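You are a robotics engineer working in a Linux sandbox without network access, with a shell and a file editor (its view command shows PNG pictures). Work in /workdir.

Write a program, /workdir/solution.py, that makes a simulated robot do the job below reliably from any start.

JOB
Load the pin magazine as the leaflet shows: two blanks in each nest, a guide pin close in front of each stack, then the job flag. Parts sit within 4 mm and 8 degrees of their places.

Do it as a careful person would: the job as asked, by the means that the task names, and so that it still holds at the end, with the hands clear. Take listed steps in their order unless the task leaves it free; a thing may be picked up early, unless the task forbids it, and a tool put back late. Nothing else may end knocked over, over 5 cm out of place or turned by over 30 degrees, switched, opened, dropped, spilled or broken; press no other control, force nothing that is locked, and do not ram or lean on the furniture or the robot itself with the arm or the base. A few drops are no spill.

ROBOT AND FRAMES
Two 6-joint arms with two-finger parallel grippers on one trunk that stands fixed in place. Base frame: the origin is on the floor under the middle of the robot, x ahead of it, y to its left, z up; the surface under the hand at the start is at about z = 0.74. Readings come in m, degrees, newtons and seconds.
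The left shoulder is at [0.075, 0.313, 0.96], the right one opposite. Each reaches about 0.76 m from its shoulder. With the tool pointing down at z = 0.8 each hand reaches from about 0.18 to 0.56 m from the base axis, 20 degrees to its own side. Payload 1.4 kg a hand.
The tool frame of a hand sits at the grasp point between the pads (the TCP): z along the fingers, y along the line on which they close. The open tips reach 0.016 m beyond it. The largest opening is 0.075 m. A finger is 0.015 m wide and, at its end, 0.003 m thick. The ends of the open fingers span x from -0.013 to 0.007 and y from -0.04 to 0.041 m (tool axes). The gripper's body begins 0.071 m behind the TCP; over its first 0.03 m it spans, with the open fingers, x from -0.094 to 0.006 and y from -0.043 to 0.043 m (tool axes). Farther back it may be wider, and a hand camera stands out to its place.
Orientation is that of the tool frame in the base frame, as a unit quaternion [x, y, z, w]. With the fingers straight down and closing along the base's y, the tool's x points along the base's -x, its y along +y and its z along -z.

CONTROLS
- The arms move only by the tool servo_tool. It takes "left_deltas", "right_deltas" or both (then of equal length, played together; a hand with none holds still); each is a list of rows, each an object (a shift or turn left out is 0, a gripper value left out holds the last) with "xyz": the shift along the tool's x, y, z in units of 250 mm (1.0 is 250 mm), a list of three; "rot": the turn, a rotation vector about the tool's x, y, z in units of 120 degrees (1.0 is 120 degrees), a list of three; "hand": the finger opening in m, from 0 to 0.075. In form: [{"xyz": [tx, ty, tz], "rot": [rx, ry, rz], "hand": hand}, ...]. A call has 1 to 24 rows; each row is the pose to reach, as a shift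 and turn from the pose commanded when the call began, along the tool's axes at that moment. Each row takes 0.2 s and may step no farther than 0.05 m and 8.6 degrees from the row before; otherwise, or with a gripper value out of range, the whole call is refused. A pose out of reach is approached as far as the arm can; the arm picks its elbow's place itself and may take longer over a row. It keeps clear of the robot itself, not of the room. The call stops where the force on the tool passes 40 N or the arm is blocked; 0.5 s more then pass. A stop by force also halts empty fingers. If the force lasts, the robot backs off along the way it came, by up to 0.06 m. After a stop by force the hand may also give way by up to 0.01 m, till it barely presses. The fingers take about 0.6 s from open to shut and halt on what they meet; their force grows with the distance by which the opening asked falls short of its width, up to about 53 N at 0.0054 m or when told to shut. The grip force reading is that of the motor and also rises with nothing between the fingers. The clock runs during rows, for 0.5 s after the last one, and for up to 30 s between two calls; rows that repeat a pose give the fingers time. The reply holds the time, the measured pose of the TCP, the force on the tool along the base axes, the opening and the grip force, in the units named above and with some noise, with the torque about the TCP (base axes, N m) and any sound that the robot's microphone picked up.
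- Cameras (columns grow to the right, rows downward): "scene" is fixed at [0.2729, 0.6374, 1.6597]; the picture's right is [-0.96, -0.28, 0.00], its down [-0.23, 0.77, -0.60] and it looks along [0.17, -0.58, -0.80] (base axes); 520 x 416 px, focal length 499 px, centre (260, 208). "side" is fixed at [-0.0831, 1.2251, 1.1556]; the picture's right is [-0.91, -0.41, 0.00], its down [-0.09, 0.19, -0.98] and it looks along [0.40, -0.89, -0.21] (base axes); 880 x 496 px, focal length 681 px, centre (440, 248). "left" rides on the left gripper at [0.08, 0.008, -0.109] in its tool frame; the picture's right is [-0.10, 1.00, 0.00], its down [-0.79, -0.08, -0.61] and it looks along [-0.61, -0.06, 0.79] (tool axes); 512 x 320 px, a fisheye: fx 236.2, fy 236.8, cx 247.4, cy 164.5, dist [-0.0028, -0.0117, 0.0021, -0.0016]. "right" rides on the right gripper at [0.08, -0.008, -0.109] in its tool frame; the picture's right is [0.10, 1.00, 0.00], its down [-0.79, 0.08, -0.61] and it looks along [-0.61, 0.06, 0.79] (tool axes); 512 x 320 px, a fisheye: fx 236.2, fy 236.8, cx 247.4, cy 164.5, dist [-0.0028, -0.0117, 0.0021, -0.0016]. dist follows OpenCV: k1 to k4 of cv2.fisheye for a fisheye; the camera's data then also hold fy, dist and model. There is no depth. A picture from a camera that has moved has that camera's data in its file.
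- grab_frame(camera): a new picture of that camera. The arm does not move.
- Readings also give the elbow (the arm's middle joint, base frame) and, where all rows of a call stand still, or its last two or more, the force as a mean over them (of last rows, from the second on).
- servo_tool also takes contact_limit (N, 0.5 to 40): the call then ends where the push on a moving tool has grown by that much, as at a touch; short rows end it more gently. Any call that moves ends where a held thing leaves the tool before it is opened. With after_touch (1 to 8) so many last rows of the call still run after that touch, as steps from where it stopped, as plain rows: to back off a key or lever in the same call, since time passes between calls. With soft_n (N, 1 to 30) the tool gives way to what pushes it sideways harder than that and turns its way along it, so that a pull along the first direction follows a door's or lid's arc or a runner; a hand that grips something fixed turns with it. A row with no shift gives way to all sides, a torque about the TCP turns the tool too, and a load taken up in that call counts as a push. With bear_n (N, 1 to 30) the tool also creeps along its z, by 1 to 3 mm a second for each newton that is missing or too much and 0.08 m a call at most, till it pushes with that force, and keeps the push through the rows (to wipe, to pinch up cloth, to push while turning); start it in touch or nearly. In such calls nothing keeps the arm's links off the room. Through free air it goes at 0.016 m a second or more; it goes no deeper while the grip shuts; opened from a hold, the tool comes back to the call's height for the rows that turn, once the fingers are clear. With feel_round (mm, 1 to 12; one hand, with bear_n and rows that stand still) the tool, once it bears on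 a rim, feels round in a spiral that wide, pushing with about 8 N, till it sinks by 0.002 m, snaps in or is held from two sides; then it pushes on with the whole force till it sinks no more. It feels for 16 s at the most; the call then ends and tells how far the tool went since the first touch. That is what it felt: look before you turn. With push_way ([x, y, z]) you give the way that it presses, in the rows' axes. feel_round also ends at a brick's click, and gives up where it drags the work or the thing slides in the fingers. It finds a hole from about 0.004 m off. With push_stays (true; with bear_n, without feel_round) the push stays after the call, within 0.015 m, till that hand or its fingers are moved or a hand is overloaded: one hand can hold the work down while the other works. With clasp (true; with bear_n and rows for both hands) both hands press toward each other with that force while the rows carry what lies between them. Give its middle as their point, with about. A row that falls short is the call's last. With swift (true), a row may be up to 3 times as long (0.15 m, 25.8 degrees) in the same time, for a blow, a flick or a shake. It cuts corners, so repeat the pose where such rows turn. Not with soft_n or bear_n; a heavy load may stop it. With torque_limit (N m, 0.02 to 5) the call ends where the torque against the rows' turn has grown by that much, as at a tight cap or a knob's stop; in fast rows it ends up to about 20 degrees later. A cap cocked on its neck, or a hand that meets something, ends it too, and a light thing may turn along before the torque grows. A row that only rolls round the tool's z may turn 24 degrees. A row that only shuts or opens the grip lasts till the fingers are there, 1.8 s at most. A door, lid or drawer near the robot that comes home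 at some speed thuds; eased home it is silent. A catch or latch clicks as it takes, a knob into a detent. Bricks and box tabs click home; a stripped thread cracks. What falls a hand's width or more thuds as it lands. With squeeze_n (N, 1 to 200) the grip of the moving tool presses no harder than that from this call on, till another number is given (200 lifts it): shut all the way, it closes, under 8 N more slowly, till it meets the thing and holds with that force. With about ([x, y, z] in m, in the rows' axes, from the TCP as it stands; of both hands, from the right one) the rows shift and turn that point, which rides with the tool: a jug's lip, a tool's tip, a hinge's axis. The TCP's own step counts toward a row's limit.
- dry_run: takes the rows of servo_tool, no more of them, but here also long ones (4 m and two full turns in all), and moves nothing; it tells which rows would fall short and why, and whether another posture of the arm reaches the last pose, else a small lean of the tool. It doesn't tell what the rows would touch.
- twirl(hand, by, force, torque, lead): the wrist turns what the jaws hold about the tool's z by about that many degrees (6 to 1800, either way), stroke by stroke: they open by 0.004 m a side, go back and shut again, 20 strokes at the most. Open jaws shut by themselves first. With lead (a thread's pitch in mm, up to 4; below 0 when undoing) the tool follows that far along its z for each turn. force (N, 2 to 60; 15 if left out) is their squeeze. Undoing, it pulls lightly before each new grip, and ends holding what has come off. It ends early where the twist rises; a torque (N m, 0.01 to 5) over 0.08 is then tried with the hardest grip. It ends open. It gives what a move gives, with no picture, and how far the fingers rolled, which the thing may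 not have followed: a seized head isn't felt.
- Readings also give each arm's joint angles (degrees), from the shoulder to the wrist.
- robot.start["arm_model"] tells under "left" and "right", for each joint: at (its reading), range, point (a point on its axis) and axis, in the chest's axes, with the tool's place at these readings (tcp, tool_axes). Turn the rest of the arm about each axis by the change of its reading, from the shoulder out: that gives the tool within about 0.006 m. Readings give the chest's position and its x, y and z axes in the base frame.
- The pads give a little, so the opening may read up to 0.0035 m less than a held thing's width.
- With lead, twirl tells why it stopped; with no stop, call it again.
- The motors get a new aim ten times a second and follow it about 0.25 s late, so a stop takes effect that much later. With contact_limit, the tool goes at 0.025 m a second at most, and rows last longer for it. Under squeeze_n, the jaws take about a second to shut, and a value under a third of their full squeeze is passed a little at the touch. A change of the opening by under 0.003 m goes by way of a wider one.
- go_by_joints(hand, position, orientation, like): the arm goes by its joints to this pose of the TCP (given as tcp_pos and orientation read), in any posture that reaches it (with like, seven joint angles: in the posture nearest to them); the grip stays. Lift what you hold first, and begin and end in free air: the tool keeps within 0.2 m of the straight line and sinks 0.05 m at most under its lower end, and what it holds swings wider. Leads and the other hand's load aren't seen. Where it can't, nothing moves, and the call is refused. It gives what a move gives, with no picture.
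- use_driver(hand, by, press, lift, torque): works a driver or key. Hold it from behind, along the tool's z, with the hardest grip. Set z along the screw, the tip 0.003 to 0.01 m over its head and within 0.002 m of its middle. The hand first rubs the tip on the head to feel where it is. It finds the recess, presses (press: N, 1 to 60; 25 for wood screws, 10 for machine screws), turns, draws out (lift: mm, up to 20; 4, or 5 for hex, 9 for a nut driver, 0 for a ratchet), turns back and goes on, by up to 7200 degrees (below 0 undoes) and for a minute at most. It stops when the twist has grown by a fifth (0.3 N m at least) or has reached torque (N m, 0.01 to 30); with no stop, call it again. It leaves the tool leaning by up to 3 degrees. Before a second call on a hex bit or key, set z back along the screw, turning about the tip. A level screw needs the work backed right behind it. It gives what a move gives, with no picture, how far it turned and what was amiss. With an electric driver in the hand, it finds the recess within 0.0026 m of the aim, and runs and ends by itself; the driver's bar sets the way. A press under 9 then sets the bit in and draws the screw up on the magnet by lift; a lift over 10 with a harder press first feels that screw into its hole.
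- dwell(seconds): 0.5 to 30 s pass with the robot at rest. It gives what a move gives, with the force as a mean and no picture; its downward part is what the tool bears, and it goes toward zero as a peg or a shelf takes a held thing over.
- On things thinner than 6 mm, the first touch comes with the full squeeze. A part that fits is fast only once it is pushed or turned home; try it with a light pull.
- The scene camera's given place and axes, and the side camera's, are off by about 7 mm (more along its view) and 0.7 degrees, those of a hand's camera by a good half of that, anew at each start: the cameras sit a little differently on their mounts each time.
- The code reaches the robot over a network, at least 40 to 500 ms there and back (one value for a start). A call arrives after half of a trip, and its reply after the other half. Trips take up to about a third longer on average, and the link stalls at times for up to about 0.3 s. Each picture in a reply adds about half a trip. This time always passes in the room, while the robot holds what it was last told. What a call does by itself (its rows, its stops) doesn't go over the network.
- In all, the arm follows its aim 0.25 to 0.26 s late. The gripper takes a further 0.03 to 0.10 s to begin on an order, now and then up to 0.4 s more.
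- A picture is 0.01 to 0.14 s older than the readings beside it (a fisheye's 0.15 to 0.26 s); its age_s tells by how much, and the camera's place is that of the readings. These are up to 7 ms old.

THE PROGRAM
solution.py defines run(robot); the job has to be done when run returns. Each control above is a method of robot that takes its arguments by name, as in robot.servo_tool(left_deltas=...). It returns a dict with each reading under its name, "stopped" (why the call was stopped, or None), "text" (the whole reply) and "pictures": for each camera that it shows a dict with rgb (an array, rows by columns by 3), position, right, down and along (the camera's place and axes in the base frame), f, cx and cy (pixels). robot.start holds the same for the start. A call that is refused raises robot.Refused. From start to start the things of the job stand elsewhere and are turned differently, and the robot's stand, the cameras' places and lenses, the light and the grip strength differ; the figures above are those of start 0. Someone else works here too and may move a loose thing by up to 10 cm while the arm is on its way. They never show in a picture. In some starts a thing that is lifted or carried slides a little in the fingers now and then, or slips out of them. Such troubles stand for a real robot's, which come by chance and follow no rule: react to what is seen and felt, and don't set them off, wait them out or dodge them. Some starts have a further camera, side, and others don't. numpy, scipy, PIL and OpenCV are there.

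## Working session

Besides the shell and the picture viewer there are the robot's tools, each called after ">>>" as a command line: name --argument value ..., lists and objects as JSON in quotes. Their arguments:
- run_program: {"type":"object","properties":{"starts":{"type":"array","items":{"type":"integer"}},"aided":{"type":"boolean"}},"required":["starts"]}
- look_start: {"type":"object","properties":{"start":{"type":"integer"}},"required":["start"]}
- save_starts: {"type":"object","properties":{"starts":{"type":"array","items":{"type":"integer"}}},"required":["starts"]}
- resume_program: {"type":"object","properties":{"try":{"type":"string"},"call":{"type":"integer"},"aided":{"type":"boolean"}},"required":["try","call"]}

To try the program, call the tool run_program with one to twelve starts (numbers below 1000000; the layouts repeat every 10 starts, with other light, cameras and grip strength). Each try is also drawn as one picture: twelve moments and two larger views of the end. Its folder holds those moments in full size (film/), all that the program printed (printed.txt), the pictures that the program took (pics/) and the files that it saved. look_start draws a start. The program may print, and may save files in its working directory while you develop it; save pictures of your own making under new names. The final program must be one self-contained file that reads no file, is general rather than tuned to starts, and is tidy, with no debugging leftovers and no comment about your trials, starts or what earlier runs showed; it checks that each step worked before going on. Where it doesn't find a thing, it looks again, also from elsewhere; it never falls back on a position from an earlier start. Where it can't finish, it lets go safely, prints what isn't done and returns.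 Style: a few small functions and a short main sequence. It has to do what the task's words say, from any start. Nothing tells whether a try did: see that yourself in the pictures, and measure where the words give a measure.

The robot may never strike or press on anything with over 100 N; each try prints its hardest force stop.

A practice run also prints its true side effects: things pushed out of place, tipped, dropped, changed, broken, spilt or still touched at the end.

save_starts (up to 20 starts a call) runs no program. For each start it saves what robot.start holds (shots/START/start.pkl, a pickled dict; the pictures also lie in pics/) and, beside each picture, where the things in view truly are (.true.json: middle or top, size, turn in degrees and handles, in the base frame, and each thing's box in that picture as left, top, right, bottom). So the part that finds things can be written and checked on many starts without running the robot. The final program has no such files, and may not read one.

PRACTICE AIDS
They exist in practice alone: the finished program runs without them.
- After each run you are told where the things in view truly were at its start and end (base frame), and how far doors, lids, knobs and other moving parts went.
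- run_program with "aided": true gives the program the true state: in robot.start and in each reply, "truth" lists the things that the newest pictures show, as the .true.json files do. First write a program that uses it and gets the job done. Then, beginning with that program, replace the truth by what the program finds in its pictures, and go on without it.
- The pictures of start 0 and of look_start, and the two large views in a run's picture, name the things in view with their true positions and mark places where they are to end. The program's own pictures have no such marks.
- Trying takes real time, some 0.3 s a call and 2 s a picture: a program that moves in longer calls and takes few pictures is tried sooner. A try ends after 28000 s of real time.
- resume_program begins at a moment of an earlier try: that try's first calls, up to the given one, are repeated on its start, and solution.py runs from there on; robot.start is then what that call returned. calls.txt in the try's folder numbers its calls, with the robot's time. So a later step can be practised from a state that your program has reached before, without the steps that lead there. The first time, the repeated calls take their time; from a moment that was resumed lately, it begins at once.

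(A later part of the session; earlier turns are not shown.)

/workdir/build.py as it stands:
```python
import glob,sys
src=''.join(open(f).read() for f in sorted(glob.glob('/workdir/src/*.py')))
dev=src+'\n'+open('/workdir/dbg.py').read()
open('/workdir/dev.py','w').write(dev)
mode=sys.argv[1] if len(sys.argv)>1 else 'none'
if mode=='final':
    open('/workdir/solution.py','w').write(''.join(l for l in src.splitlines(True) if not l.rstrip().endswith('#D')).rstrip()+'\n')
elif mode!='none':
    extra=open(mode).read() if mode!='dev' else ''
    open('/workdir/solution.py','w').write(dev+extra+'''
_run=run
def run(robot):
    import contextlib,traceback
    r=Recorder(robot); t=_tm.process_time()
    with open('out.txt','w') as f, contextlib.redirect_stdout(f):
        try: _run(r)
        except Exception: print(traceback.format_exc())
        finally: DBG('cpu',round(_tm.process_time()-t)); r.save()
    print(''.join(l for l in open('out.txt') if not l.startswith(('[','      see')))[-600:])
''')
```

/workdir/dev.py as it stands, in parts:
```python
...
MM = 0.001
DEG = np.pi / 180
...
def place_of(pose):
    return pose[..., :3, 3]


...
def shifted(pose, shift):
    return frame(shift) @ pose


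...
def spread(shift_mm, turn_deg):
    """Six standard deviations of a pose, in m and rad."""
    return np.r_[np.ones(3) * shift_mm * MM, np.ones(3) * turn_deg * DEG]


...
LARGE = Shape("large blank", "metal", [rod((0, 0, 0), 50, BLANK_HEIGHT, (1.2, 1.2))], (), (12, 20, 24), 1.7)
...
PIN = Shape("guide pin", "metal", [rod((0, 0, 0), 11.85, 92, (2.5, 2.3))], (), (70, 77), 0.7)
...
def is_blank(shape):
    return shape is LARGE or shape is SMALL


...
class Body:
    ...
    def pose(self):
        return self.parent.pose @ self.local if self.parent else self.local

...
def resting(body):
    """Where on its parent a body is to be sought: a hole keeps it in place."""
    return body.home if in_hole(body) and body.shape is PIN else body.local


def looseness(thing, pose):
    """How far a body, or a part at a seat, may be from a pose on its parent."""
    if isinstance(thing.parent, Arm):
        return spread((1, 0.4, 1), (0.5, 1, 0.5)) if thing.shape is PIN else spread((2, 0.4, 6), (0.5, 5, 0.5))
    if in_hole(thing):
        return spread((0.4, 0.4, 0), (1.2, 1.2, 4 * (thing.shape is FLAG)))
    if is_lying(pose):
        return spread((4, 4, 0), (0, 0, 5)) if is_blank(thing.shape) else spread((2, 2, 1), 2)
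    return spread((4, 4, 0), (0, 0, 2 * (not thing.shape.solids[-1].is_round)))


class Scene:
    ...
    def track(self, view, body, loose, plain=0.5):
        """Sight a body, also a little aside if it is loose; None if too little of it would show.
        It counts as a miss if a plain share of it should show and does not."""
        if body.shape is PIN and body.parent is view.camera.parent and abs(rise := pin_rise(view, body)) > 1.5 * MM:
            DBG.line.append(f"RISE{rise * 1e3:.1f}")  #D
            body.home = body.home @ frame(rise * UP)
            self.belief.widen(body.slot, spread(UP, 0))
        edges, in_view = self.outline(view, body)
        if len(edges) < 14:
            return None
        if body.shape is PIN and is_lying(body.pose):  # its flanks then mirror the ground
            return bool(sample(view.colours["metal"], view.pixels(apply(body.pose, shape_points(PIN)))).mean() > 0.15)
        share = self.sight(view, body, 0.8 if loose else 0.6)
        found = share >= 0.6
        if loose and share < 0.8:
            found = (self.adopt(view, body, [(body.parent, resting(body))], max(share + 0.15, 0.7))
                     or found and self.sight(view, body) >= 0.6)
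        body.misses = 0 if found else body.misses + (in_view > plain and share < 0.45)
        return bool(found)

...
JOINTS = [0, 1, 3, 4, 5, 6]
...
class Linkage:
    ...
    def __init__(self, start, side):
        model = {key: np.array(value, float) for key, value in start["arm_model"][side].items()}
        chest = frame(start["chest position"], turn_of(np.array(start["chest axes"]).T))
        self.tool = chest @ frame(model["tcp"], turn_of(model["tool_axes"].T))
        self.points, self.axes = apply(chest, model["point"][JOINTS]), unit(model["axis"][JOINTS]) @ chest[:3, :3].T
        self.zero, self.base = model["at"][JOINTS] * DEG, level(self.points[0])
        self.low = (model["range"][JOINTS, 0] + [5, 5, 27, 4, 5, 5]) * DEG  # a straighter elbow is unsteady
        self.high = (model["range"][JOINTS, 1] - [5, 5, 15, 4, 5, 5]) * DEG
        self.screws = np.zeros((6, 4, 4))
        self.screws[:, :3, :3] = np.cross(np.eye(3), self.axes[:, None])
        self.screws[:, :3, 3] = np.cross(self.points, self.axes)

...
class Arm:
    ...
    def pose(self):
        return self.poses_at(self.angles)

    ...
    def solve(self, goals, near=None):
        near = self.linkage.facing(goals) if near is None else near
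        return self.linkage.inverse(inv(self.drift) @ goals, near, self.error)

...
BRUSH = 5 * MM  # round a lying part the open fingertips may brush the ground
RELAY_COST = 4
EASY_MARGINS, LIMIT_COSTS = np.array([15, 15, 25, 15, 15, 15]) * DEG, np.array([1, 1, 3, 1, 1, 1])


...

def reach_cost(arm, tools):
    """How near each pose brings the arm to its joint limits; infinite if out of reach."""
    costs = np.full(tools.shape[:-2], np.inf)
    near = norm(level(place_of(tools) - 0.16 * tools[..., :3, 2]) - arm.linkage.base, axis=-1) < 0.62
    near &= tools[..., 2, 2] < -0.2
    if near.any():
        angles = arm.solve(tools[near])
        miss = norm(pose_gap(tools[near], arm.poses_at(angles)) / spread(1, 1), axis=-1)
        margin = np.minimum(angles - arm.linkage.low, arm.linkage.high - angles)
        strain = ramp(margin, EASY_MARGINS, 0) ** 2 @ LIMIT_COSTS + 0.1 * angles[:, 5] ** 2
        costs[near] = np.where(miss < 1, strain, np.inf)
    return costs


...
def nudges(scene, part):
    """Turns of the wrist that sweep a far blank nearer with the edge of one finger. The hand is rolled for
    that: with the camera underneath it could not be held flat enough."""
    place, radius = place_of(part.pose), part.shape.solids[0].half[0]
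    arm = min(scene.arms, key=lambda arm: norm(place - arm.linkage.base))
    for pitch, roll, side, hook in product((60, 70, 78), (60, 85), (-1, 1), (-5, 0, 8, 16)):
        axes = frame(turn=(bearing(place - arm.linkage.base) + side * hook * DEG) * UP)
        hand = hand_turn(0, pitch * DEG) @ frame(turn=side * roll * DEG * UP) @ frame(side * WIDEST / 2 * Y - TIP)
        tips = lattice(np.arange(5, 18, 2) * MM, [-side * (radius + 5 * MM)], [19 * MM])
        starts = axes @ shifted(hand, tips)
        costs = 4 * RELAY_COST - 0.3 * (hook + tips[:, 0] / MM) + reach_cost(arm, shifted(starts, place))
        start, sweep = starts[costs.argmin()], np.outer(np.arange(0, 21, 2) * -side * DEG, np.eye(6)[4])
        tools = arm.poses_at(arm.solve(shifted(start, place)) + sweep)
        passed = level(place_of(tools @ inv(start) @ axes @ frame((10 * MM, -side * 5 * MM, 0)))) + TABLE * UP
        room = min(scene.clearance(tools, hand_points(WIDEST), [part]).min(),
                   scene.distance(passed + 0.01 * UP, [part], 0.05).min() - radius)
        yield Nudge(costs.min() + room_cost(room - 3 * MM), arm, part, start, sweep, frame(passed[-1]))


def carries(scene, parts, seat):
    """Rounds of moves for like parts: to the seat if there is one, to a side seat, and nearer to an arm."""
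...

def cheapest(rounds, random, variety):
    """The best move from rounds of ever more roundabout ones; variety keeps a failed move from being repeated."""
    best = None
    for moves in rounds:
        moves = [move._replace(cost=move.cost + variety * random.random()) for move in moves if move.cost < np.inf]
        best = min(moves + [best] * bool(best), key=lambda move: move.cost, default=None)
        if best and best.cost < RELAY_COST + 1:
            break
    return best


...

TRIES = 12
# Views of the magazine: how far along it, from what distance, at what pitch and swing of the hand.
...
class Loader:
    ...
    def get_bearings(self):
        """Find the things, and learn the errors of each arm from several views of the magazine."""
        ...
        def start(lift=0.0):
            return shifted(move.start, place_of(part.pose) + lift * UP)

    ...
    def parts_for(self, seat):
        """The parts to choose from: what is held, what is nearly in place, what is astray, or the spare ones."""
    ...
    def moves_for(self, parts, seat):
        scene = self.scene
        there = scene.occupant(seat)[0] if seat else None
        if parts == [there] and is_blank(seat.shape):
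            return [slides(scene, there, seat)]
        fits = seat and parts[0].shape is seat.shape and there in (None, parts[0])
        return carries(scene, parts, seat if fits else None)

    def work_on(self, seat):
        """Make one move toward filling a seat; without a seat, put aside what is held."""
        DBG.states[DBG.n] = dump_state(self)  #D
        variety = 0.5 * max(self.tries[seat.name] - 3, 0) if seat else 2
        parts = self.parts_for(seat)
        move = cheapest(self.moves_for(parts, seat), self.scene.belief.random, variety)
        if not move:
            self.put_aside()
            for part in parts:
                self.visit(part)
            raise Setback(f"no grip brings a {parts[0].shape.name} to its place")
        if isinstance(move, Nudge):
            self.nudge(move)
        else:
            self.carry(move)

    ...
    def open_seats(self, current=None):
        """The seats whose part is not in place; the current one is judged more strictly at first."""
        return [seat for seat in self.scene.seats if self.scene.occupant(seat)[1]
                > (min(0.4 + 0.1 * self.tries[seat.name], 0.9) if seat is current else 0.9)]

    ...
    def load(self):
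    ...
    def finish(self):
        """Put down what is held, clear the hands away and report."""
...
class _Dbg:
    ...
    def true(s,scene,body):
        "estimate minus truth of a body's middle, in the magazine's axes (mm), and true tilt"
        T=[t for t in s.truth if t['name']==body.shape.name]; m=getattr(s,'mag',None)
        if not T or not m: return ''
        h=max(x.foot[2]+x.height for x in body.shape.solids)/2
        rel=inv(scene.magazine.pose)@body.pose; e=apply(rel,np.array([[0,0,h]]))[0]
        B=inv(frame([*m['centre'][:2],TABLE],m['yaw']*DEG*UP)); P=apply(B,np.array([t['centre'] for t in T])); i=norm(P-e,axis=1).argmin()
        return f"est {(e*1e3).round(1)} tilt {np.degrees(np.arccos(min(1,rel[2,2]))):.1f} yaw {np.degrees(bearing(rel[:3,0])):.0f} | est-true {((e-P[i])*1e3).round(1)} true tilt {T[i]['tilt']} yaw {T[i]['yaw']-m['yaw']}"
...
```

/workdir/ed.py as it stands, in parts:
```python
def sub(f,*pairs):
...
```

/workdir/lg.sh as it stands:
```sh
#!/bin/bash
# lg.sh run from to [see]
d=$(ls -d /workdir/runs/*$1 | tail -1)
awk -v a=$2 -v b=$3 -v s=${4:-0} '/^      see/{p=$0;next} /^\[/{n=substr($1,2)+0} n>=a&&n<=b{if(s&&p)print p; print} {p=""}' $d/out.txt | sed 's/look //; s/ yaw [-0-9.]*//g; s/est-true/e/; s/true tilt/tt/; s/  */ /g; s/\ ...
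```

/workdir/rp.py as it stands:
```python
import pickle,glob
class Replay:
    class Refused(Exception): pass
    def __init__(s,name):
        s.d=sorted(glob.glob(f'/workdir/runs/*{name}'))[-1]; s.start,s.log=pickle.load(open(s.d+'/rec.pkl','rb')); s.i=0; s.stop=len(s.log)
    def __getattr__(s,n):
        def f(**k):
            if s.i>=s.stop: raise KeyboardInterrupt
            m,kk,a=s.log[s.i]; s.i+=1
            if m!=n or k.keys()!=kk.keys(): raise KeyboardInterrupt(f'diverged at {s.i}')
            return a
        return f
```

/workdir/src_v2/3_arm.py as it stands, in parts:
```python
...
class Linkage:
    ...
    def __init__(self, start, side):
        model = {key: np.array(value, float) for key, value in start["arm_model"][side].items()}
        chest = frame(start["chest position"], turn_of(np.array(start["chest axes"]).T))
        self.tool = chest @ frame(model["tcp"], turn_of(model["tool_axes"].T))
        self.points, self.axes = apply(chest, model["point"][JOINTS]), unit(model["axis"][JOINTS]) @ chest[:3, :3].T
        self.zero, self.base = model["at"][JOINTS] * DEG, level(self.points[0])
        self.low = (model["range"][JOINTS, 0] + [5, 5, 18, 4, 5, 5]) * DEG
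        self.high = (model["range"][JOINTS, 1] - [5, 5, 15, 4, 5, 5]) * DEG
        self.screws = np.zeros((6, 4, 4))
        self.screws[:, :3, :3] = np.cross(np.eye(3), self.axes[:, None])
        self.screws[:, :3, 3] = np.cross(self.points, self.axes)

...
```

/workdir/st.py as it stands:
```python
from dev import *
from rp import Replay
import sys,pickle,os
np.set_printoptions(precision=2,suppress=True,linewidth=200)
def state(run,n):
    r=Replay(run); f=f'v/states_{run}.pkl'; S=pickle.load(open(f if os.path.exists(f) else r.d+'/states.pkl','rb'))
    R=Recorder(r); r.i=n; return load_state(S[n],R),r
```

```bash
cd /workdir && for d in runs/02[2-9]_start?4 runs/03*_start?4; do echo $d; grep -E "nudge|upper blank of nest 4" $d/out.txt | cut -c1-150 | head -6; done; ./lg.sh 031_start74 148 175 1 200; cat t13.py; ls t2*.py | xargs grep -l nudge
```

```text
runs/022_start24
Not done: the upper blank of nest 4, the upper blank of nest 2, the upper blank of nest 3, the guide pin of nest 1, the guide pin of nest 4, the guide
runs/024_start24
[28] MOVE nudge right 14.4 pitch 78 roll -58 [-45.3 -75.    0. ]
[42] nudged [11.3 -8.7  0. ]
[42] MOVE nudge right 10.5 pitch 78 roll 58 [-32.4  80.    0. ]
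[57] nudged [33.4  7.4  0. ]
[57] MOVE the upper blank of nest 4 right 2.9  pitch 59 spin 0 tip [ 0.6  0.  20. ] off [0. 0. 0.]
runs/025_start24
Not done: the lower blank of nest 1, the lower blank of nest 4, the lower blank of nest 2, the lower blank of nest 3, the upper blank of nest 1, the u
runs/030_start64
[159] MOVE nudge right 16.4 pitch 78 roll -58 [-18.8 -53.6   0. ]
[169] nudged [5.6 2.4 0. ]
[169] MOVE nudge right 14.9 pitch 78 roll 58 [-5.9 56.3  0. ]
[183] nudged [ 4.9 -3.1  0. ]
[183] MOVE nudge right 12.8 pitch 78 roll 58 [-10.3  54.9   0. ]
[193] nudged [ 2.1 -4.1  0. ]
runs/031_start74
[148] MOVE nudge right 16.4 pitch 78 roll 58 [-6.  56.5  0. ]
[160] nudged [ 6.5 -2.3  0. ]
[160] MOVE nudge right 16.1 pitch 78 roll 77 [-17.7  55.4   0. ]
[170] nudged [ 9.9 -3.4  0. ]
Not done: the upper blank of nest 4, the upper blank of nest 2, the upper blank of nest 3, the guide pin of nest 1, the guide pin of nest 4, the guide
 see ma0.96/0.9/317 ra0.93/0.4/82 la0.94/0.5/90 la0.94/0.5/50 sm0.96/0.4/56 jo0.86/0.3/37 sm0.95/0.7/38 gu0.98/0.3/47
[148] right est [-128.8 11.3 72.] tilt 0.0 | e [-0.4 2.2 -0.] tt 0 F [0.1 0.3 -2.1]
[148] MOVE nudge right 16.4 pitch 78 roll 58 [-6. 56.5 0.]
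 see la1.00/0.8/30
[152] right est [373.6 156.5 16.] tilt 0.0 | e [1.4 -2.2 -0.] tt 0 F [3.3 0.6 -0.4]
 see la0.97/1.8/117
[154] right est [373.9 157.1 16.] tilt 0.0 | e [1.6 -1.7 -0.] tt 0 F [-6.4 -0.1 2.3]
 see (3.5) (1.2) (5.5) (2.7) la!0.34/1.3/131 la!0.22/1.6/111 la!0.50/2.5/121 la!0.51/2.9/122 la!0.44/2.3/117 la!0.45/2.9/117 la!0.32/3.4/98 la!0.26/1.2/105 la!0.31/1.4/108 la0.98/0.4/105
[160] FOUND large blank est [322.3 173.6 16.] tilt 0.0 | e [1.3 -1.9 -0.] tt 0
[160] right F [6. -0.3 -2.1]
[160] nudged [6.5 -2.3 0.]
[160] MOVE nudge right 16.1 pitch 78 roll 77 [-17.7 55.4 0.]
 see la1.00/0.3/53
[164] right est [322.3 173.5 16.] tilt 0.0 | e [1.4 -1.9 -0.] tt 0 F [-5.8 0.8 0.5]
 see la0.95/0.5/105
[166] right est [322.1 173.5 16.] tilt 0.0 | e [1.2 -2. -0.] tt 0 F [-6.1 1. 2.6]
 see (1.4) (1.8) sm0.97/1.0/68 la!0.25/1.6/108 la!0.30/1.6/115 la!0.32/1.8/109 la!0.32/1.2/109 la!0.23/1.9/93 la!0.40/2.7/95 la!0.25/2.2/102 la!0.27/2.1/93 la!0.27/2.3/89 la0.95/0.2/91
[170] FOUND large blank est [270.3 182.3 16.] tilt 0.0 | e [1.4 -1.6 -0.] tt 0
[170] right F [6.8 -1.3 -2.6]
[170] nudged [9.9 -3.4 0.]
 see ma!0.79/0.5/28 ma0.79/0.5/28 la0.98/0.4/43 sm0.82/0.3/40 sm0.93/0.1/44
[173] right est [270.3 182.1 16.] tilt 0.0 | e [1.3 -1.7 -0.] tt 0 F [1.5 0.1 -0.8]
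[173] SETBACK work_on no grip brings a large blank to its place
Setback: no grip brings a large blank to its place.
 see ma0.86/0.6/36 la0.98/0.9/44 sm0.94/0.4/50 sm0.91/0.2/45
[175] right est [270.3 182. 16.] tilt 0.0 | e [1.3 -1.9 -0.] tt 0 F [1.4 0.6 0.3]
[175] SETBACK work_on no grip brings a large blank to its place
Setback: no grip brings a large blank to its place.
from dev import *
import pickle,sys,glob
d=sorted(glob.glob(f'runs/*{sys.argv[1]}'))[-1]; start,log=pickle.load(open(d+'/rec.pkl','rb')); moves,_=pickle.load(open(d+'/dbg.pkl','rb'))
side=sys.argv[2]; L=Linkage(start,side); M={m[1]:m for m in moves if m[0]==side}
np.set_printoptions(precision=1,suppress=True,linewidth=220)
for n in range(int(sys.argv[3]),int(sys.argv[4])+1):
    name,k,a=log[n-1]
    if f'{side}_tcp_pos' not in a: print(n,name,{c:(p['age_s'],np.round(p['position'],4)*1e3) for c,p in a['pictures'].items()},[(t['name'],t['centre']) for t in a.get('truth',[]) if t['centre'][2]>.82]); continue
    q=np.array(a[f'{side}_joint angles'])[JOINTS]; rows=k.get(f'{side}_deltas',[])
    print(n,len(rows),'t',a['time'],'tcp',np.array(a[f'{side}_tcp_pos'])*1e3,'q',q,'want-q',(M[n][3]/DEG-q) if n in M else '', 'dr',M[n][4]/DEG if n in M else '','F',a[f'{side}_ft_force'], a['text'].split('\n')[0][:150] if 'done' not in a['text'].split('\n')[0] else '')
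t25.py
```

```bash
cd /workdir && export OMP_NUM_THREADS=1 OPENBLAS_NUM_THREADS=1; python ov.py 031_start74 153,160,165,170
```

```text
(no output)
```

View /workdir/v/a.png

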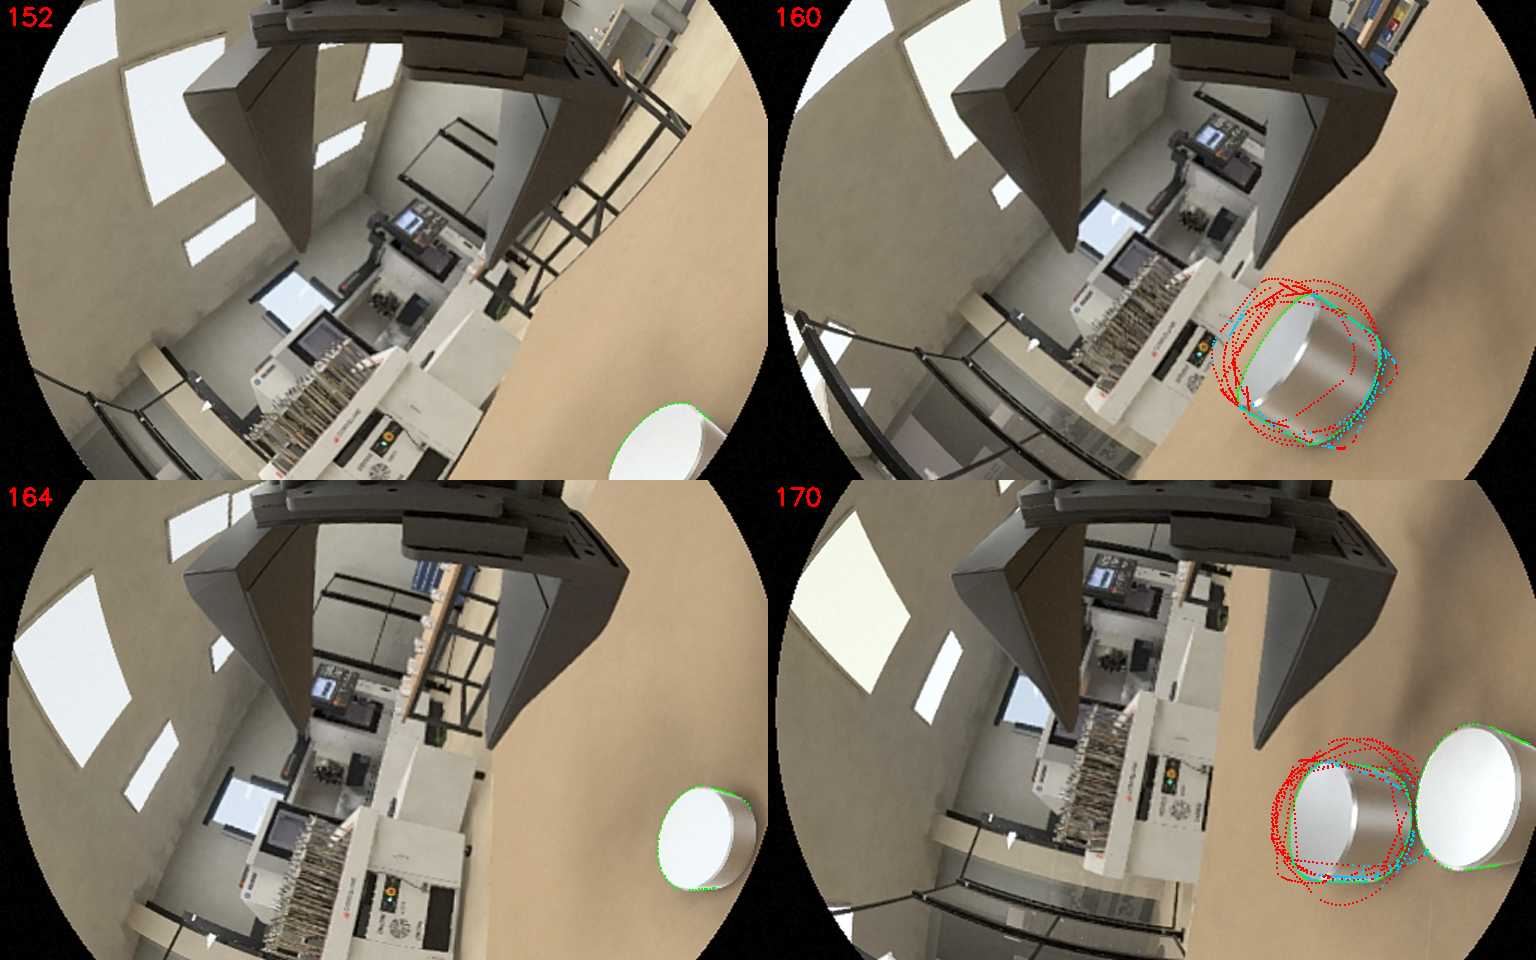

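```bash
cd /workdir && export OMP_NUM_THREADS=1 OPENBLAS_NUM_THREADS=1; python - <<'E'
from st import *
import json
for s in range(4,60,10):
    th=json.load(open(f'shots/{s}/pics/000_scene.true.json'))['things']
    print(s,[np.round(t['centre'][:2],3).tolist() for t in th if 'blank' in t['name'] and t['centre'][0]>.7])
for run,n in (('031_start74',148),('030_start64',159)):
    L,r=state(run,n); sc=L.scene; arm=sc.arms[1]; k=arm.linkage
    p=max((b for b in sc.bodies if b.shape is LARGE),key=lambda b:b.pose[0,3])
    print(run,place_of(p.pose),'stand',sc.belief.mean[arm.stand.slot]*1e3,'err',arm.error/DEG)
    print('range',np.array(r.start['arm_model']['right']['range'])[JOINTS].tolist())
    for low in (27,22,17,12):
        k.low[2]=(r.start['arm_model']['right']['range'][3][0]+low)*DEG
        out=[]
        for d in range(0,16,2):
            h=p.home.copy(); p.home=shifted(h,d*MM*X)
            out.append(round(min(m.cost for m in nudges(sc,p)),1)); p.home=h
        m=min(nudges(sc,p),key=lambda m:m.cost)
        print(low,out,arm.solve(shifted(m.start,place_of(p.pose)))/DEG)
E
python t13.py 031_start74 right 149 169 | cut -c1-220
```

```text
4 [[0.717, -0.265], [0.732, -0.188], [0.797, -0.378]]
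14 [[0.717, -0.265], [0.732, -0.188], [0.797, -0.378]]
24 [[0.717, -0.265], [0.732, -0.188], [0.797, -0.378]]
34 [[0.717, -0.265], [0.732, -0.188], [0.797, -0.378]]
44 [[0.717, -0.265], [0.732, -0.188], [0.797, -0.378]]
54 [[0.717, -0.265], [0.732, -0.188], [0.797, -0.378]]
031_start74 [ 0.8  -0.38  0.74] stand [-4.97  1.33  0.27  0.01 -4.42  0.  ] err [-0.03  1.16 -0.05 -1.75  1.64  0.43]
range [[-148.0, 173.0], [-88.0, 118.0], [2.0, 175.0], [-88.0, 88.0], [2.0, 178.0], [-118.0, 118.0]]
27 [np.float64(16.4), np.float64(17.0), np.float64(17.6), np.float64(18.2), np.float64(18.8), np.float64(19.4), np.float64(inf), np.float64(inf)] [-10.4   93.06  29.   -18.72  89.98  59.59]
22 [np.float64(15.7), np.float64(16.3), np.float64(16.9), np.float64(17.5), np.float64(18.1), np.float64(18.7), np.float64(19.4), np.float64(inf)] [ -2.53  92.29  30.29 -18.78  87.31 -60.71]
17 [np.float64(14.8), np.float64(15.4), np.float64(16.0), np.float64(16.6), np.float64(17.2), np.float64(17.8), np.float64(18.6), np.float64(19.4)] [ -2.53  93.9   26.89 -17.    87.31 -60.71]
12 [np.float64(14.1), np.float64(14.7), np.float64(15.3), np.float64(15.9), np.float64(16.5), np.float64(17.1), np.float64(17.7), np.float64(19.4)] [ -2.53  93.9   26.89 -17.    87.31 -60.71]
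030_start64 [ 0.8  -0.38  0.74] stand [-4.68  1.75  0.87 -0.02 -1.21  0.  ] err [-0.06  0.88  0.21 -1.87  1.51  0.28]
range [[-148.0, 173.0], [-88.0, 118.0], [2.0, 175.0], [-88.0, 88.0], [2.0, 178.0], [-118.0, 118.0]]
27 [np.float64(16.4), np.float64(17.0), np.float64(17.6), np.float64(18.2), np.float64(18.8), np.float64(19.4), np.float64(inf), np.float64(inf)] [ -2.56  93.02  29.   -18.41  87.16 -60.57]
22 [np.float64(15.5), np.float64(16.1), np.float64(16.7), np.float64(17.3), np.float64(17.8), np.float64(18.4), np.float64(19.3), np.float64(inf)] [ -2.51  93.3   28.28 -17.81  87.4  -60.56]
17 [np.float64(14.6), np.float64(15.2), np.float64(15.8), np.float64(16.4), np.float64(17.0), np.float64(17.6), np.float64(18.2), np.float64(19.4)] [ -2.51  93.3   28.28 -17.81  87.4  -60.56]
12 [np.float64(13.8), np.float64(14.4), np.float64(15.0), np.float64(15.6), np.float64(16.2), np.float64(16.8), np.float64(17.4), np.float64(18.5)] [ -2.51  95.18  24.35 -15.76  87.41 -60.56]
149 3 t 300.4 tcp [495.8  42.1 875.1] q [ 41.8  36.6  91.8   4.  106.3  15.5] want-q [ 0.2 -0.  -0.3  0.5 -0.  -0. ] dr [-0.2 -0.  -0.1 -0.2  0.1 -0. ] F [0.1, 0.1, -1.4] time: 300.4
150 17 t 304.8 tcp [ 810.3 -403.6  909.9] q [-10.9  77.4  33.4  -7.6  89.4  59.5] want-q [ 0.2 -1.5  4.2 -2.2 -0.1  0.1] dr [-0.1 -0.1 -0.3 -0.3  0.   0.1] F [1.0, 0.4, 0.9] time: 304.8
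151 3 t 306.9 tcp [ 809.9 -402.9  905.5] q [-10.8  77.5  33.9  -7.6  89.5  59.5] want-q  dr  F [3.3, 0.6, -0.4] time: 306.9
152 grab_frame {'right': (0.198, array([ 705.1, -317. ,  885.6]))} []
153 7 t 309.7 tcp [ 806.2 -398.8  822.5] q [-10.6  86.3  35.  -17.5  89.2  59.8] want-q [ 0.   0.9 -1.6  0.4  0.1 -0.2] dr [-0.  -0.7  1.6 -1.3 -0.   0.1] F [-6.4, -0.1, 2.3] time: 309.7
154 grab_frame {'right': (0.208, array([ 701.4, -313.1,  803.2]))} []
155 3 t 311.8 tcp [ 807.5 -396.9  821.2] q [-10.6  87.5  33.6 -18.   88.3  59.5] want-q [-0.   0.5 -1.1  0.5 -0.   0.1] dr [ 0.  -0.3  0.9 -1.1  0.   0. ] F [-4.5, 0.6, 1.7] time: 311.8
156 9 t 314.5 tcp [ 809.2 -396.3  799.7] q [-10.2  92.3  29.8 -20.2  90.3  59.8] want-q [ 0.1  0.8 -0.8  0.9  0.4 -0. ] dr [ 0.  -0.1  0.4 -0.9  0.   0.1] F [-2.7, 0.4, 1.8] time: 314.5
157 3 t 315.9 tcp [ 808.4 -395.   793.9] q [ -9.3  91.9  30.5 -19.3  93.8  60.2] want-q [-0.1  0.4 -0.8  1.   0.1  0.1] dr [ 0.   0.3  0.1 -0.4  0.2  0.1] F [1.4, -1.1, 0.2] time: 315.9
158 13 t 319.4 tcp [ 799.5 -340.3  796.9] q [ -9.4  91.9  30.7 -19.4  74.8  60.2] want-q [ 0.1 -0.  -0.2  0.1 -1.  -0. ] dr [-0.   0.5 -0.3  0.1  0.2  0.1] F [0.7, -1.1, -0.4] time: 319.4
159 8 t 321.9 tcp [ 798.1 -340.9  827.4] q [ -9.4  84.9  37.6 -18.7  75.1  60.2] want-q [ 0.1 -0.9  0.2  0.1 -0.2 -0. ] dr [-0.   0.5 -0.3  0.1  0.2  0.1] F [6.0, -0.3, -2.1] time: 321.9
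160 grab_frame {'right': (0.195, array([ 675.1, -284.1,  811.6]))} [('leaflet', [0.865, 0.094, 0.873])]
161 7 t 330.1 tcp [ 797.2 -340.6  901.4] q [ -9.4  74.8  40.4 -10.5  75.1  60.2] want-q [ 0.1 -0.6  0.3 -0.6 -0.   0. ] dr [ 0.   0.1 -0.2  0.1  0.1  0.1] F [-0.6, -0.1, -1.6] time: 330.1
162 8 t 332.6 tcp [ 807.5 -358.6  914.3] q [ -8.4  73.4  44.5 -14.4  87.3  84.5] want-q [-0.1  0.5 -0.3 -0.  -0.1 -0.3] dr [ 0.  -0.2 -0.1 -0.2  0.1  0.1] F [-7.2, 1.5, 0.5] time: 332.6
163 3 t 334.0 tcp [ 807.6 -358.6  914.4] q [ -8.4  73.4  44.5 -14.4  87.3  84.5] want-q  dr  F [-5.8, 0.8, 0.5] time: 334.0
164 grab_frame {'right': (0.195, array([ 705.8, -268.1,  926.1]))} []
165 7 t 336.9 tcp [ 807.3 -360.   825. ] q [ -8.6  86.   39.3 -21.7  87.1  84.3] want-q [ 0.1  0.5 -0.5  0.2  0.1 -0.1] dr [-0.   0.1 -0.2 -0.2  0.1 -0. ] F [-6.1, 1.0, 2.6] time: 336.9
166 grab_frame {'right': (0.218, array([ 705.5, -269.5,  836.6]))} []
167 9 t 340.3 tcp [ 806.8 -359.9  790.5] q [ -8.5  92.8  32.8 -21.1  87.2  84.3] want-q [-0.1  0.1 -0.3 -0.6 -0.1 -0.1] dr [ 0.   0.3 -0.5 -0.1  0.1 -0.1] F [-5.0, 1.0, 2.8] time: 340.3
168 13 t 343.7 tcp [ 790.2 -305.9  800.6] q [ -8.6  92.6  32.9 -21.8  68.   84.2] want-q [ 0.1  0.1 -0.1  0.7 -0.8  0.1] dr [ 0.   0.4 -0.7 -0.3  0.1 -0.1] F [-1.6, 0.2, 0.1] time: 343.7
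169 8 t 346.2 tcp [ 789.9 -305.9  836.9] q [ -8.5  84.9  40.8 -22.6  68.2  84.2] want-q [-0.  -0.5 -0.3  1.3 -0.2  0. ] dr [ 0.   0.4 -0.7 -0.3  0.1 -0.1] F [6.8, -1.3, -2.6] time: 346.2
```

```bash
cd /workdir && cat x4.py; echo ------; cat x6.py | head -40; cat ed.py; grep -l "out of reach" runs/*/out.txt | head -20
```

```text
_bring=Loader.bring; _dropped=set()
def bring(self, move, stand_off, hover):
    arm=move.arm; name=move.part.shape.name
    if name not in _dropped:
        _dropped.add(name)
        arm.line(shifted(arm.pose, 35 * MM * UP), 0.007)
        goal=tool_for(move, stand_off, hover)
        mid=arm.poses_at(.6*arm.angles+.4*arm.solve(goal))
        arm.cross_to(mid)
        if name=='small blank':
            arm.line(shifted(arm.pose@frame(turn=85*DEG*UP),-.03*UP))
        DBG('DROP',name)
        r=arm.robot.servo_tool(**{f'{arm.side}_deltas':[{'hand':min(.075,arm.opening+.012)}]*3})
        arm.grip(0)
    _bring(self,move,stand_off,hover)
Loader.bring=bring
def run(robot):
    L=Loader(robot); L.get_bearings()
    L.scene.seats=[L.scene.seats[i] for i in (0,2,8,12)]
    L.load(); L.finish()
------

_bring=Loader.bring; _dropped=Counter()
def bring(self, move, stand_off, hover):
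    arm=move.arm; name=move.seat.name
    if not _dropped[name] and 'free' not in name:
        _dropped[name]+=1; rnd=self.scene.belief.random
        arm.line(shifted(arm.pose, 35 * MM * UP), 0.007)
        off=4*heading(np.array(rnd.uniform(0,6.3)))
        arm.line(shifted(arm.pose,(off+rnd.uniform(5,40)*UP)*MM),.007)
        DBG('DROP',name)
        arm.robot.servo_tool(**{f'{arm.side}_deltas':[{'hand':arm.opening+.006}]*3})
        arm.grip(0)
    _bring(self,move,stand_off,hover)
Loader.bring=bring
def run(robot):
    L=Loader(robot); L.get_bearings()
    L.scene.seats=[L.scene.seats[i] for i in (8,12)]
    L.load(); L.finish()
def sub(f,*pairs):
    import glob
    p=glob.glob(f'/workdir/src/{f}_*.py')[0] if isinstance(f,int) else f
    s=open(p).read()
    for a,b in zip(pairs[::2],pairs[1::2]):
        if isinstance(a,tuple):
            assert s.count(a[0])==1,(a[0],s.count(a[0])); i=s.index(a[0]); j=s.index(a[1],i+1) if a[1] else len(s); s=s[:i]+b+s[j:]
        else:
            assert s.count(a)==1,(a,s.count(a)); s=s.replace(a,b)
    open(p,'w').write(s)
runs/010_start6/out.txt
runs/011_start14/out.txt
runs/013_start27/out.txt
runs/029_start33/out.txt
```

```bash
cd /workdir && cp -r src src_v6 && python - <<'E'
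from ed import sub
sub(2,'''def looseness(thing, pose):''','''def whereabouts(body):
    """The poses on its parent to try for a body that does not show where it was; in a hand it slides down."""
    if isinstance(body.parent, Arm) and body.shape is not PIN:
        return shifted(body.local, np.outer((-10, -5, 0), body.parent.pose[2, :3]) * MM)
    return [resting(body)]


def looseness(thing, pose):''',
'spread((2, 0.4, 6), (0.5, 5, 0.5))','spread((1.5, 0.4, 2.5), (0.5, 4, 0.5))',
'[(body.parent, resting(body))], max(','product([body.parent], whereabouts(body)), max(')
sub(3,'[5, 5, 27, 4, 5, 5]) * DEG  # a straighter elbow is unsteady','[5, 5, 18, 4, 5, 5]) * DEG')
sub(4,'''def reach_cost(arm, tools):
    """How near each pose brings the arm to its joint limits; infinite if out of reach."""''',
'''def reach_cost(arm, tools, stretch=False):
    """How near each pose brings the arm to its joint limits; infinite if out of reach."""''',
'''angles - arm.linkage.low, arm.linkage.high - angles)''','''angles - arm.linkage.low - RESERVE, arm.linkage.high - angles)''',
'np.where(miss < 1, strain, np.inf)','np.where((miss < 1) & (stretch | (margin[:, 2] >= 0)), strain, np.inf)',
'''RELAY_COST = 4
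''','''RELAY_COST = 4
RESERVE = np.array([0, 0, 9, 0, 0, 0]) * DEG  # a straighter elbow is too unsteady for gripping
''',
'reach_cost(arm, shifted(starts, place))','reach_cost(arm, shifted(starts, place), True)',
'''def cheapest(''','''def clearings(scene, parts):
    """Rounds of moves that take the nearest loose blank out of the hand's way."""
    gaps = {body: min(norm(place_of(body.pose - part.pose)) for part in parts) for body in scene.bodies
            if is_blank(body.shape) and body.parent is scene.table and body not in parts}
    for body in sorted(gaps, key=gaps.get):
        if gaps[body] < 0.2:
            yield from carries(scene, [body], None)


def cheapest(''')
sub(5,'''        move = cheapest(self.moves_for(parts, seat), self.scene.belief.random, variety)
''','''        move = (cheapest(self.moves_for(parts, seat), random, variety)
                or not self.held and cheapest(clearings(self.scene, parts), random, variety))
''','''        parts = self.parts_for(seat)
''','''        parts, random = self.parts_for(seat), self.scene.belief.random
''','TRIES = 12','TRIES = 15')
E
export OMP_NUM_THREADS=1 OPENBLAS_NUM_THREADS=1; python build.py none; python - <<'E'
from st import *
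import time
L,r=state('031_start74',170); sc=L.scene
for a in sc.arms: a.linkage.low[2]-=9*DEG
seat=L.open_seats()[0]; parts=L.parts_for(seat); t=time.time()
m=cheapest(L.moves_for(parts,seat),sc.belief.random,0); print(m and (type(m),m.cost),time.time()-t)
for rd in clearings(sc,parts):
    m=min(rd,key=lambda m:m.cost,default=None); print(m and (type(m).__name__,m.cost,place_of(m.part.pose),place_of(m.end)),time.time()-t)
E
```

```text
None 4.9562201499938965
None 5.067662239074707
('Move', np.float64(4.377400047343377), array([ 0.72, -0.27,  0.74]), array([0.3 , 0.1 , 0.74])) 8.47746729850769
None 8.478002548217773
None 8.560583114624023
('Move', np.float64(7.0951251503219055), array([ 0.74, -0.19,  0.74]), array([0.3 , 0.1 , 0.74])) 11.94444489479065
('Nudge', np.float64(inf), array([ 0.74, -0.19,  0.74]), array([ 0.74, -0.25,  0.74])) 12.690369606018066
```

```bash
cd /workdir && cat > x7.py <<'E'

def run(robot):
    L=Loader(robot); L.get_bearings()
    far=max((b for b in L.scene.bodies if b.shape is LARGE),key=lambda b:b.pose[0,3])
    L.scene.seats=[L.scene.seats[1]]
    Loader.parts_for=lambda self,seat:[far]
    L.load(); L.finish()
E
python build.py x7.py
```

```text
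(no output)
```

>>> run_program --starts '[74,44,54,4]' --aided true

```text
start 74: the program ran to its end; ended at 376 s after 155 calls; force stops 0; side effects: none; picture: runs/032_start74/film.png
truly, at the start (base frame, m): pin magazine middle [0.531, -0.073, 0.789], turned -72.0 degrees; large blank middle [0.506, -0.316, 0.756], turned -86.0 degrees; large blank middle [0.696, -0.495, 0.756], turned -178.0 degrees; small blank middle [0.433, -0.359, 0.756], turned -63.0 degrees; small blank middle [0.717, -0.265, 0.756], turned -21.0 degrees; small blank middle [0.732, -0.188, 0.756], turned -44.0 degrees; small blank middle [0.523, -0.412, 0.756], turned -21.0 degrees; large blank middle [0.797, -0.378, 0.756], turned 13.0 degrees; large blank middle [0.687, -0.419, 0.756], turned 16.0 degrees; guide pin middle [0.466, 0.303, 0.792], turned -100.0 degrees; guide pin middle [0.458, 0.259, 0.792], turned -100.0 degrees; guide pin middle [0.45, 0.214, 0.792], turned -100.0 degrees; guide pin middle [0.515, 0.294, 0.792], turned -100.0 degrees; job flag middle [0.499, 0.205, 0.781], turned -100.0 degrees; pin rack middle [0.482, 0.254, 0.753], turned -100.0 degrees
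truly, at the end (base frame, m): pin magazine middle [0.531, -0.073, 0.789], turned -72.0 degrees; large blank middle [0.506, -0.316, 0.756], turned -86.0 degrees; large blank middle [0.371, 0.005, 0.756], turned -139.0 degrees; small blank middle [0.433, -0.359, 0.756], turned -63.0 degrees; small blank middle [0.717, -0.265, 0.756], turned -21.0 degrees; small blank middle [0.732, -0.188, 0.756], turned -44.0 degrees; small blank middle [0.523, -0.412, 0.756], turned -21.0 degrees; large blank middle [0.582, -0.192, 0.78], turned 53.0 degrees; large blank middle [0.296, 0.102, 0.756], turned 106.0 degrees; guide pin middle [0.466, 0.303, 0.792], turned -100.0 degrees; guide pin middle [0.458, 0.259, 0.792], turned -100.0 degrees; guide pin middle [0.45, 0.214, 0.792], turned -100.0 degrees; guide pin middle [0.515, 0.294, 0.792], turned -100.0 degrees; job flag middle [0.499, 0.205, 0.781], turned -100.0 degrees
The magazine is loaded.

start 44: the program ran to its end; ended at 298 s after 139 calls; force stops 0; side effects: none; picture: runs/032_start44/film.png
truly, at the start (base frame, m): pin magazine middle [0.531, -0.073, 0.789], turned -72.0 degrees; large blank middle [0.506, -0.316, 0.756], turned -86.0 degrees; large blank middle [0.696, -0.495, 0.756], turned -178.0 degrees; small blank middle [0.433, -0.359, 0.756], turned -63.0 degrees; small blank middle [0.717, -0.265, 0.756], turned -21.0 degrees; small blank middle [0.732, -0.188, 0.756], turned -44.0 degrees; small blank middle [0.523, -0.412, 0.756], turned -21.0 degrees; large blank middle [0.797, -0.378, 0.756], turned 13.0 degrees; large blank middle [0.687, -0.419, 0.756], turned 16.0 degrees; guide pin middle [0.466, 0.303, 0.792], turned -100.0 degrees; guide pin middle [0.458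, 0.259, 0.792], turned -100.0 degrees; guide pin middle [0.45, 0.214, 0.792], turned -100.0 degrees; guide pin middle [0.515, 0.294, 0.792], turned -100.0 degrees; job flag middle [0.499, 0.205, 0.781], turned -100.0 degrees; pin rack middle [0.482, 0.254, 0.753], turned -100.0 degrees
truly, at the end (base frame, m): pin magazine middle [0.531, -0.073, 0.789], turned -72.0 degrees; large blank middle [0.506, -0.316, 0.756], turned -86.0 degrees; large blank middle [0.696, -0.495, 0.756], turned -178.0 degrees; small blank middle [0.433, -0.359, 0.756], turned -63.0 degrees; small blank middle [0.717, -0.265, 0.756], turned -21.0 degrees; small blank middle [0.732, -0.188, 0.756], turned -44.0 degrees; small blank middle [0.523, -0.412, 0.756], turned -21.0 degrees; large blank middle [0.582, -0.192, 0.78], turned 58.0 degrees; large blank middle [0.301, 0.204, 0.756], turned 121.0 degrees; guide pin middle [0.466, 0.303, 0.792], turned -100.0 degrees; guide pin middle [0.458, 0.259, 0.792], turned -100.0 degrees; guide pin middle [0.45, 0.214, 0.792], turned -100.0 degrees; guide pin middle [0.515, 0.294, 0.792], turned -100.0 degrees; job flag middle [0.499, 0.205, 0.781], turned -100.0 degrees
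Setback: the right arm stopped: stopped in row 15 (right hand): the held thing left the tool; the commanded pose is now the measured one.
Setback: the large blank is no longer between the fingers.
The magazine is loaded.

start 54: the program ran to its end; ended at 395 s after 165 calls; force stops 0; side effects: none; picture: runs/032_start54/film.png
truly, at the start (base frame, m): pin magazine middle [0.531, -0.073, 0.789], turned -72.0 degrees; large blank middle [0.506, -0.316, 0.756], turned -86.0 degrees; large blank middle [0.696, -0.495, 0.756], turned -178.0 degrees; small blank middle [0.433, -0.359, 0.756], turned -63.0 degrees; small blank middle [0.717, -0.265, 0.756], turned -21.0 degrees; small blank middle [0.732, -0.188, 0.756], turned -44.0 degrees; small blank middle [0.523, -0.412, 0.756], turned -21.0 degrees; large blank middle [0.797, -0.378, 0.756], turned 13.0 degrees; large blank middle [0.687, -0.419, 0.756], turned 16.0 degrees; guide pin middle [0.466, 0.303, 0.792], turned -100.0 degrees; guide pin middle [0.458, 0.259, 0.792], turned -100.0 degrees; guide pin middle [0.45, 0.214, 0.792], turned -100.0 degrees; guide pin middle [0.515, 0.294, 0.792], turned -100.0 degrees; job flag middle [0.499, 0.205, 0.781], turned -100.0 degrees; pin rack middle [0.482, 0.254, 0.753], turned -100.0 degrees
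truly, at the end (base frame, m): pin magazine middle [0.531, -0.073, 0.789], turned -72.0 degrees; large blank middle [0.506, -0.316, 0.756], turned -86.0 degrees; large blank middle [0.299, -0.199, 0.756], turned -80.0 degrees; small blank middle [0.433, -0.359, 0.756], turned -63.0 degrees; small blank middle [0.717, -0.265, 0.756], turned -21.0 degrees; small blank middle [0.732, -0.188, 0.756], turned -44.0 degrees; small blank middle [0.523, -0.412, 0.756], turned -21.0 degrees; large blank middle [0.582, -0.193, 0.78], turned 58.0 degrees; large blank middle [0.297, 0.2, 0.756], turned 118.0 degrees; guide pin middle [0.466, 0.303, 0.792], turned -100.0 degrees; guide pin middle [0.458, 0.259, 0.792], turned -100.0 degrees; guide pin middle [0.45, 0.214, 0.792], turned -100.0 degrees; guide pin middle [0.515, 0.294, 0.792], turned -100.0 degrees; job flag middle [0.499, 0.205, 0.781], turned -100.0 degrees
Setback: the right arm stopped: stopped in row 8 (right hand): the held thing left the tool; the commanded pose is now the measured one.
Setback: the large blank is no longer between the fingers.
The magazine is loaded.

start 4: the program ran to its end; ended at 316 s after 134 calls; force stops 0; side effects: none; picture: runs/032_start4/film.png
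truly, at the start (base frame, m): pin magazine middle [0.531, -0.073, 0.789], turned -72.0 degrees; large blank middle [0.506, -0.316, 0.756], turned -86.0 degrees; large blank middle [0.696, -0.495, 0.756], turned -178.0 degrees; small blank middle [0.433, -0.359, 0.756], turned -63.0 degrees; small blank middle [0.717, -0.265, 0.756], turned -21.0 degrees; small blank middle [0.732, -0.188, 0.756], turned -44.0 degrees; small blank middle [0.523, -0.412, 0.756], turned -21.0 degrees; large blank middle [0.797, -0.378, 0.756], turned 13.0 degrees; large blank middle [0.687, -0.419, 0.756], turned 16.0 degrees; guide pin middle [0.466, 0.303, 0.792], turned -100.0 degrees; guide pin middle [0.458, 0.259, 0.792], turned -100.0 degrees; guide pin middle [0.45, 0.214, 0.792], turned -100.0 degrees; guide pin middle [0.515, 0.294, 0.792], turned -100.0 degrees; job flag middle [0.499, 0.205, 0.781], turned -100.0 degrees; pin rack middle [0.482, 0.254, 0.753], turned -100.0 degrees
truly, at the end (base frame, m): pin magazine middle [0.531, -0.073, 0.789], turned -72.0 degrees; large blank middle [0.506, -0.316, 0.756], turned -86.0 degrees; large blank middle [0.297, 0.11, 0.756], turned -98.0 degrees; small blank middle [0.433, -0.359, 0.756], turned -63.0 degrees; small blank middle [0.717, -0.265, 0.756], turned -21.0 degrees; small blank middle [0.732, -0.188, 0.756], turned -44.0 degrees; small blank middle [0.523, -0.412, 0.756], turned -21.0 degrees; large blank middle [0.582, -0.192, 0.78], turned 50.0 degrees; large blank middle [0.652, -0.338, 0.756], turned 12.0 degrees; guide pin middle [0.466, 0.303, 0.792], turned -100.0 degrees; guide pin middle [0.458, 0.259, 0.792], turned -100.0 degrees; guide pin middle [0.45, 0.214, 0.792], turned -100.0 degrees; guide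 pin middle [0.515, 0.294, 0.792], turned -100.0 degrees; job flag middle [0.499, 0.205, 0.781], turned -100.0 degrees
Setback: the large blank is not where it was.
The magazine is loaded.
```

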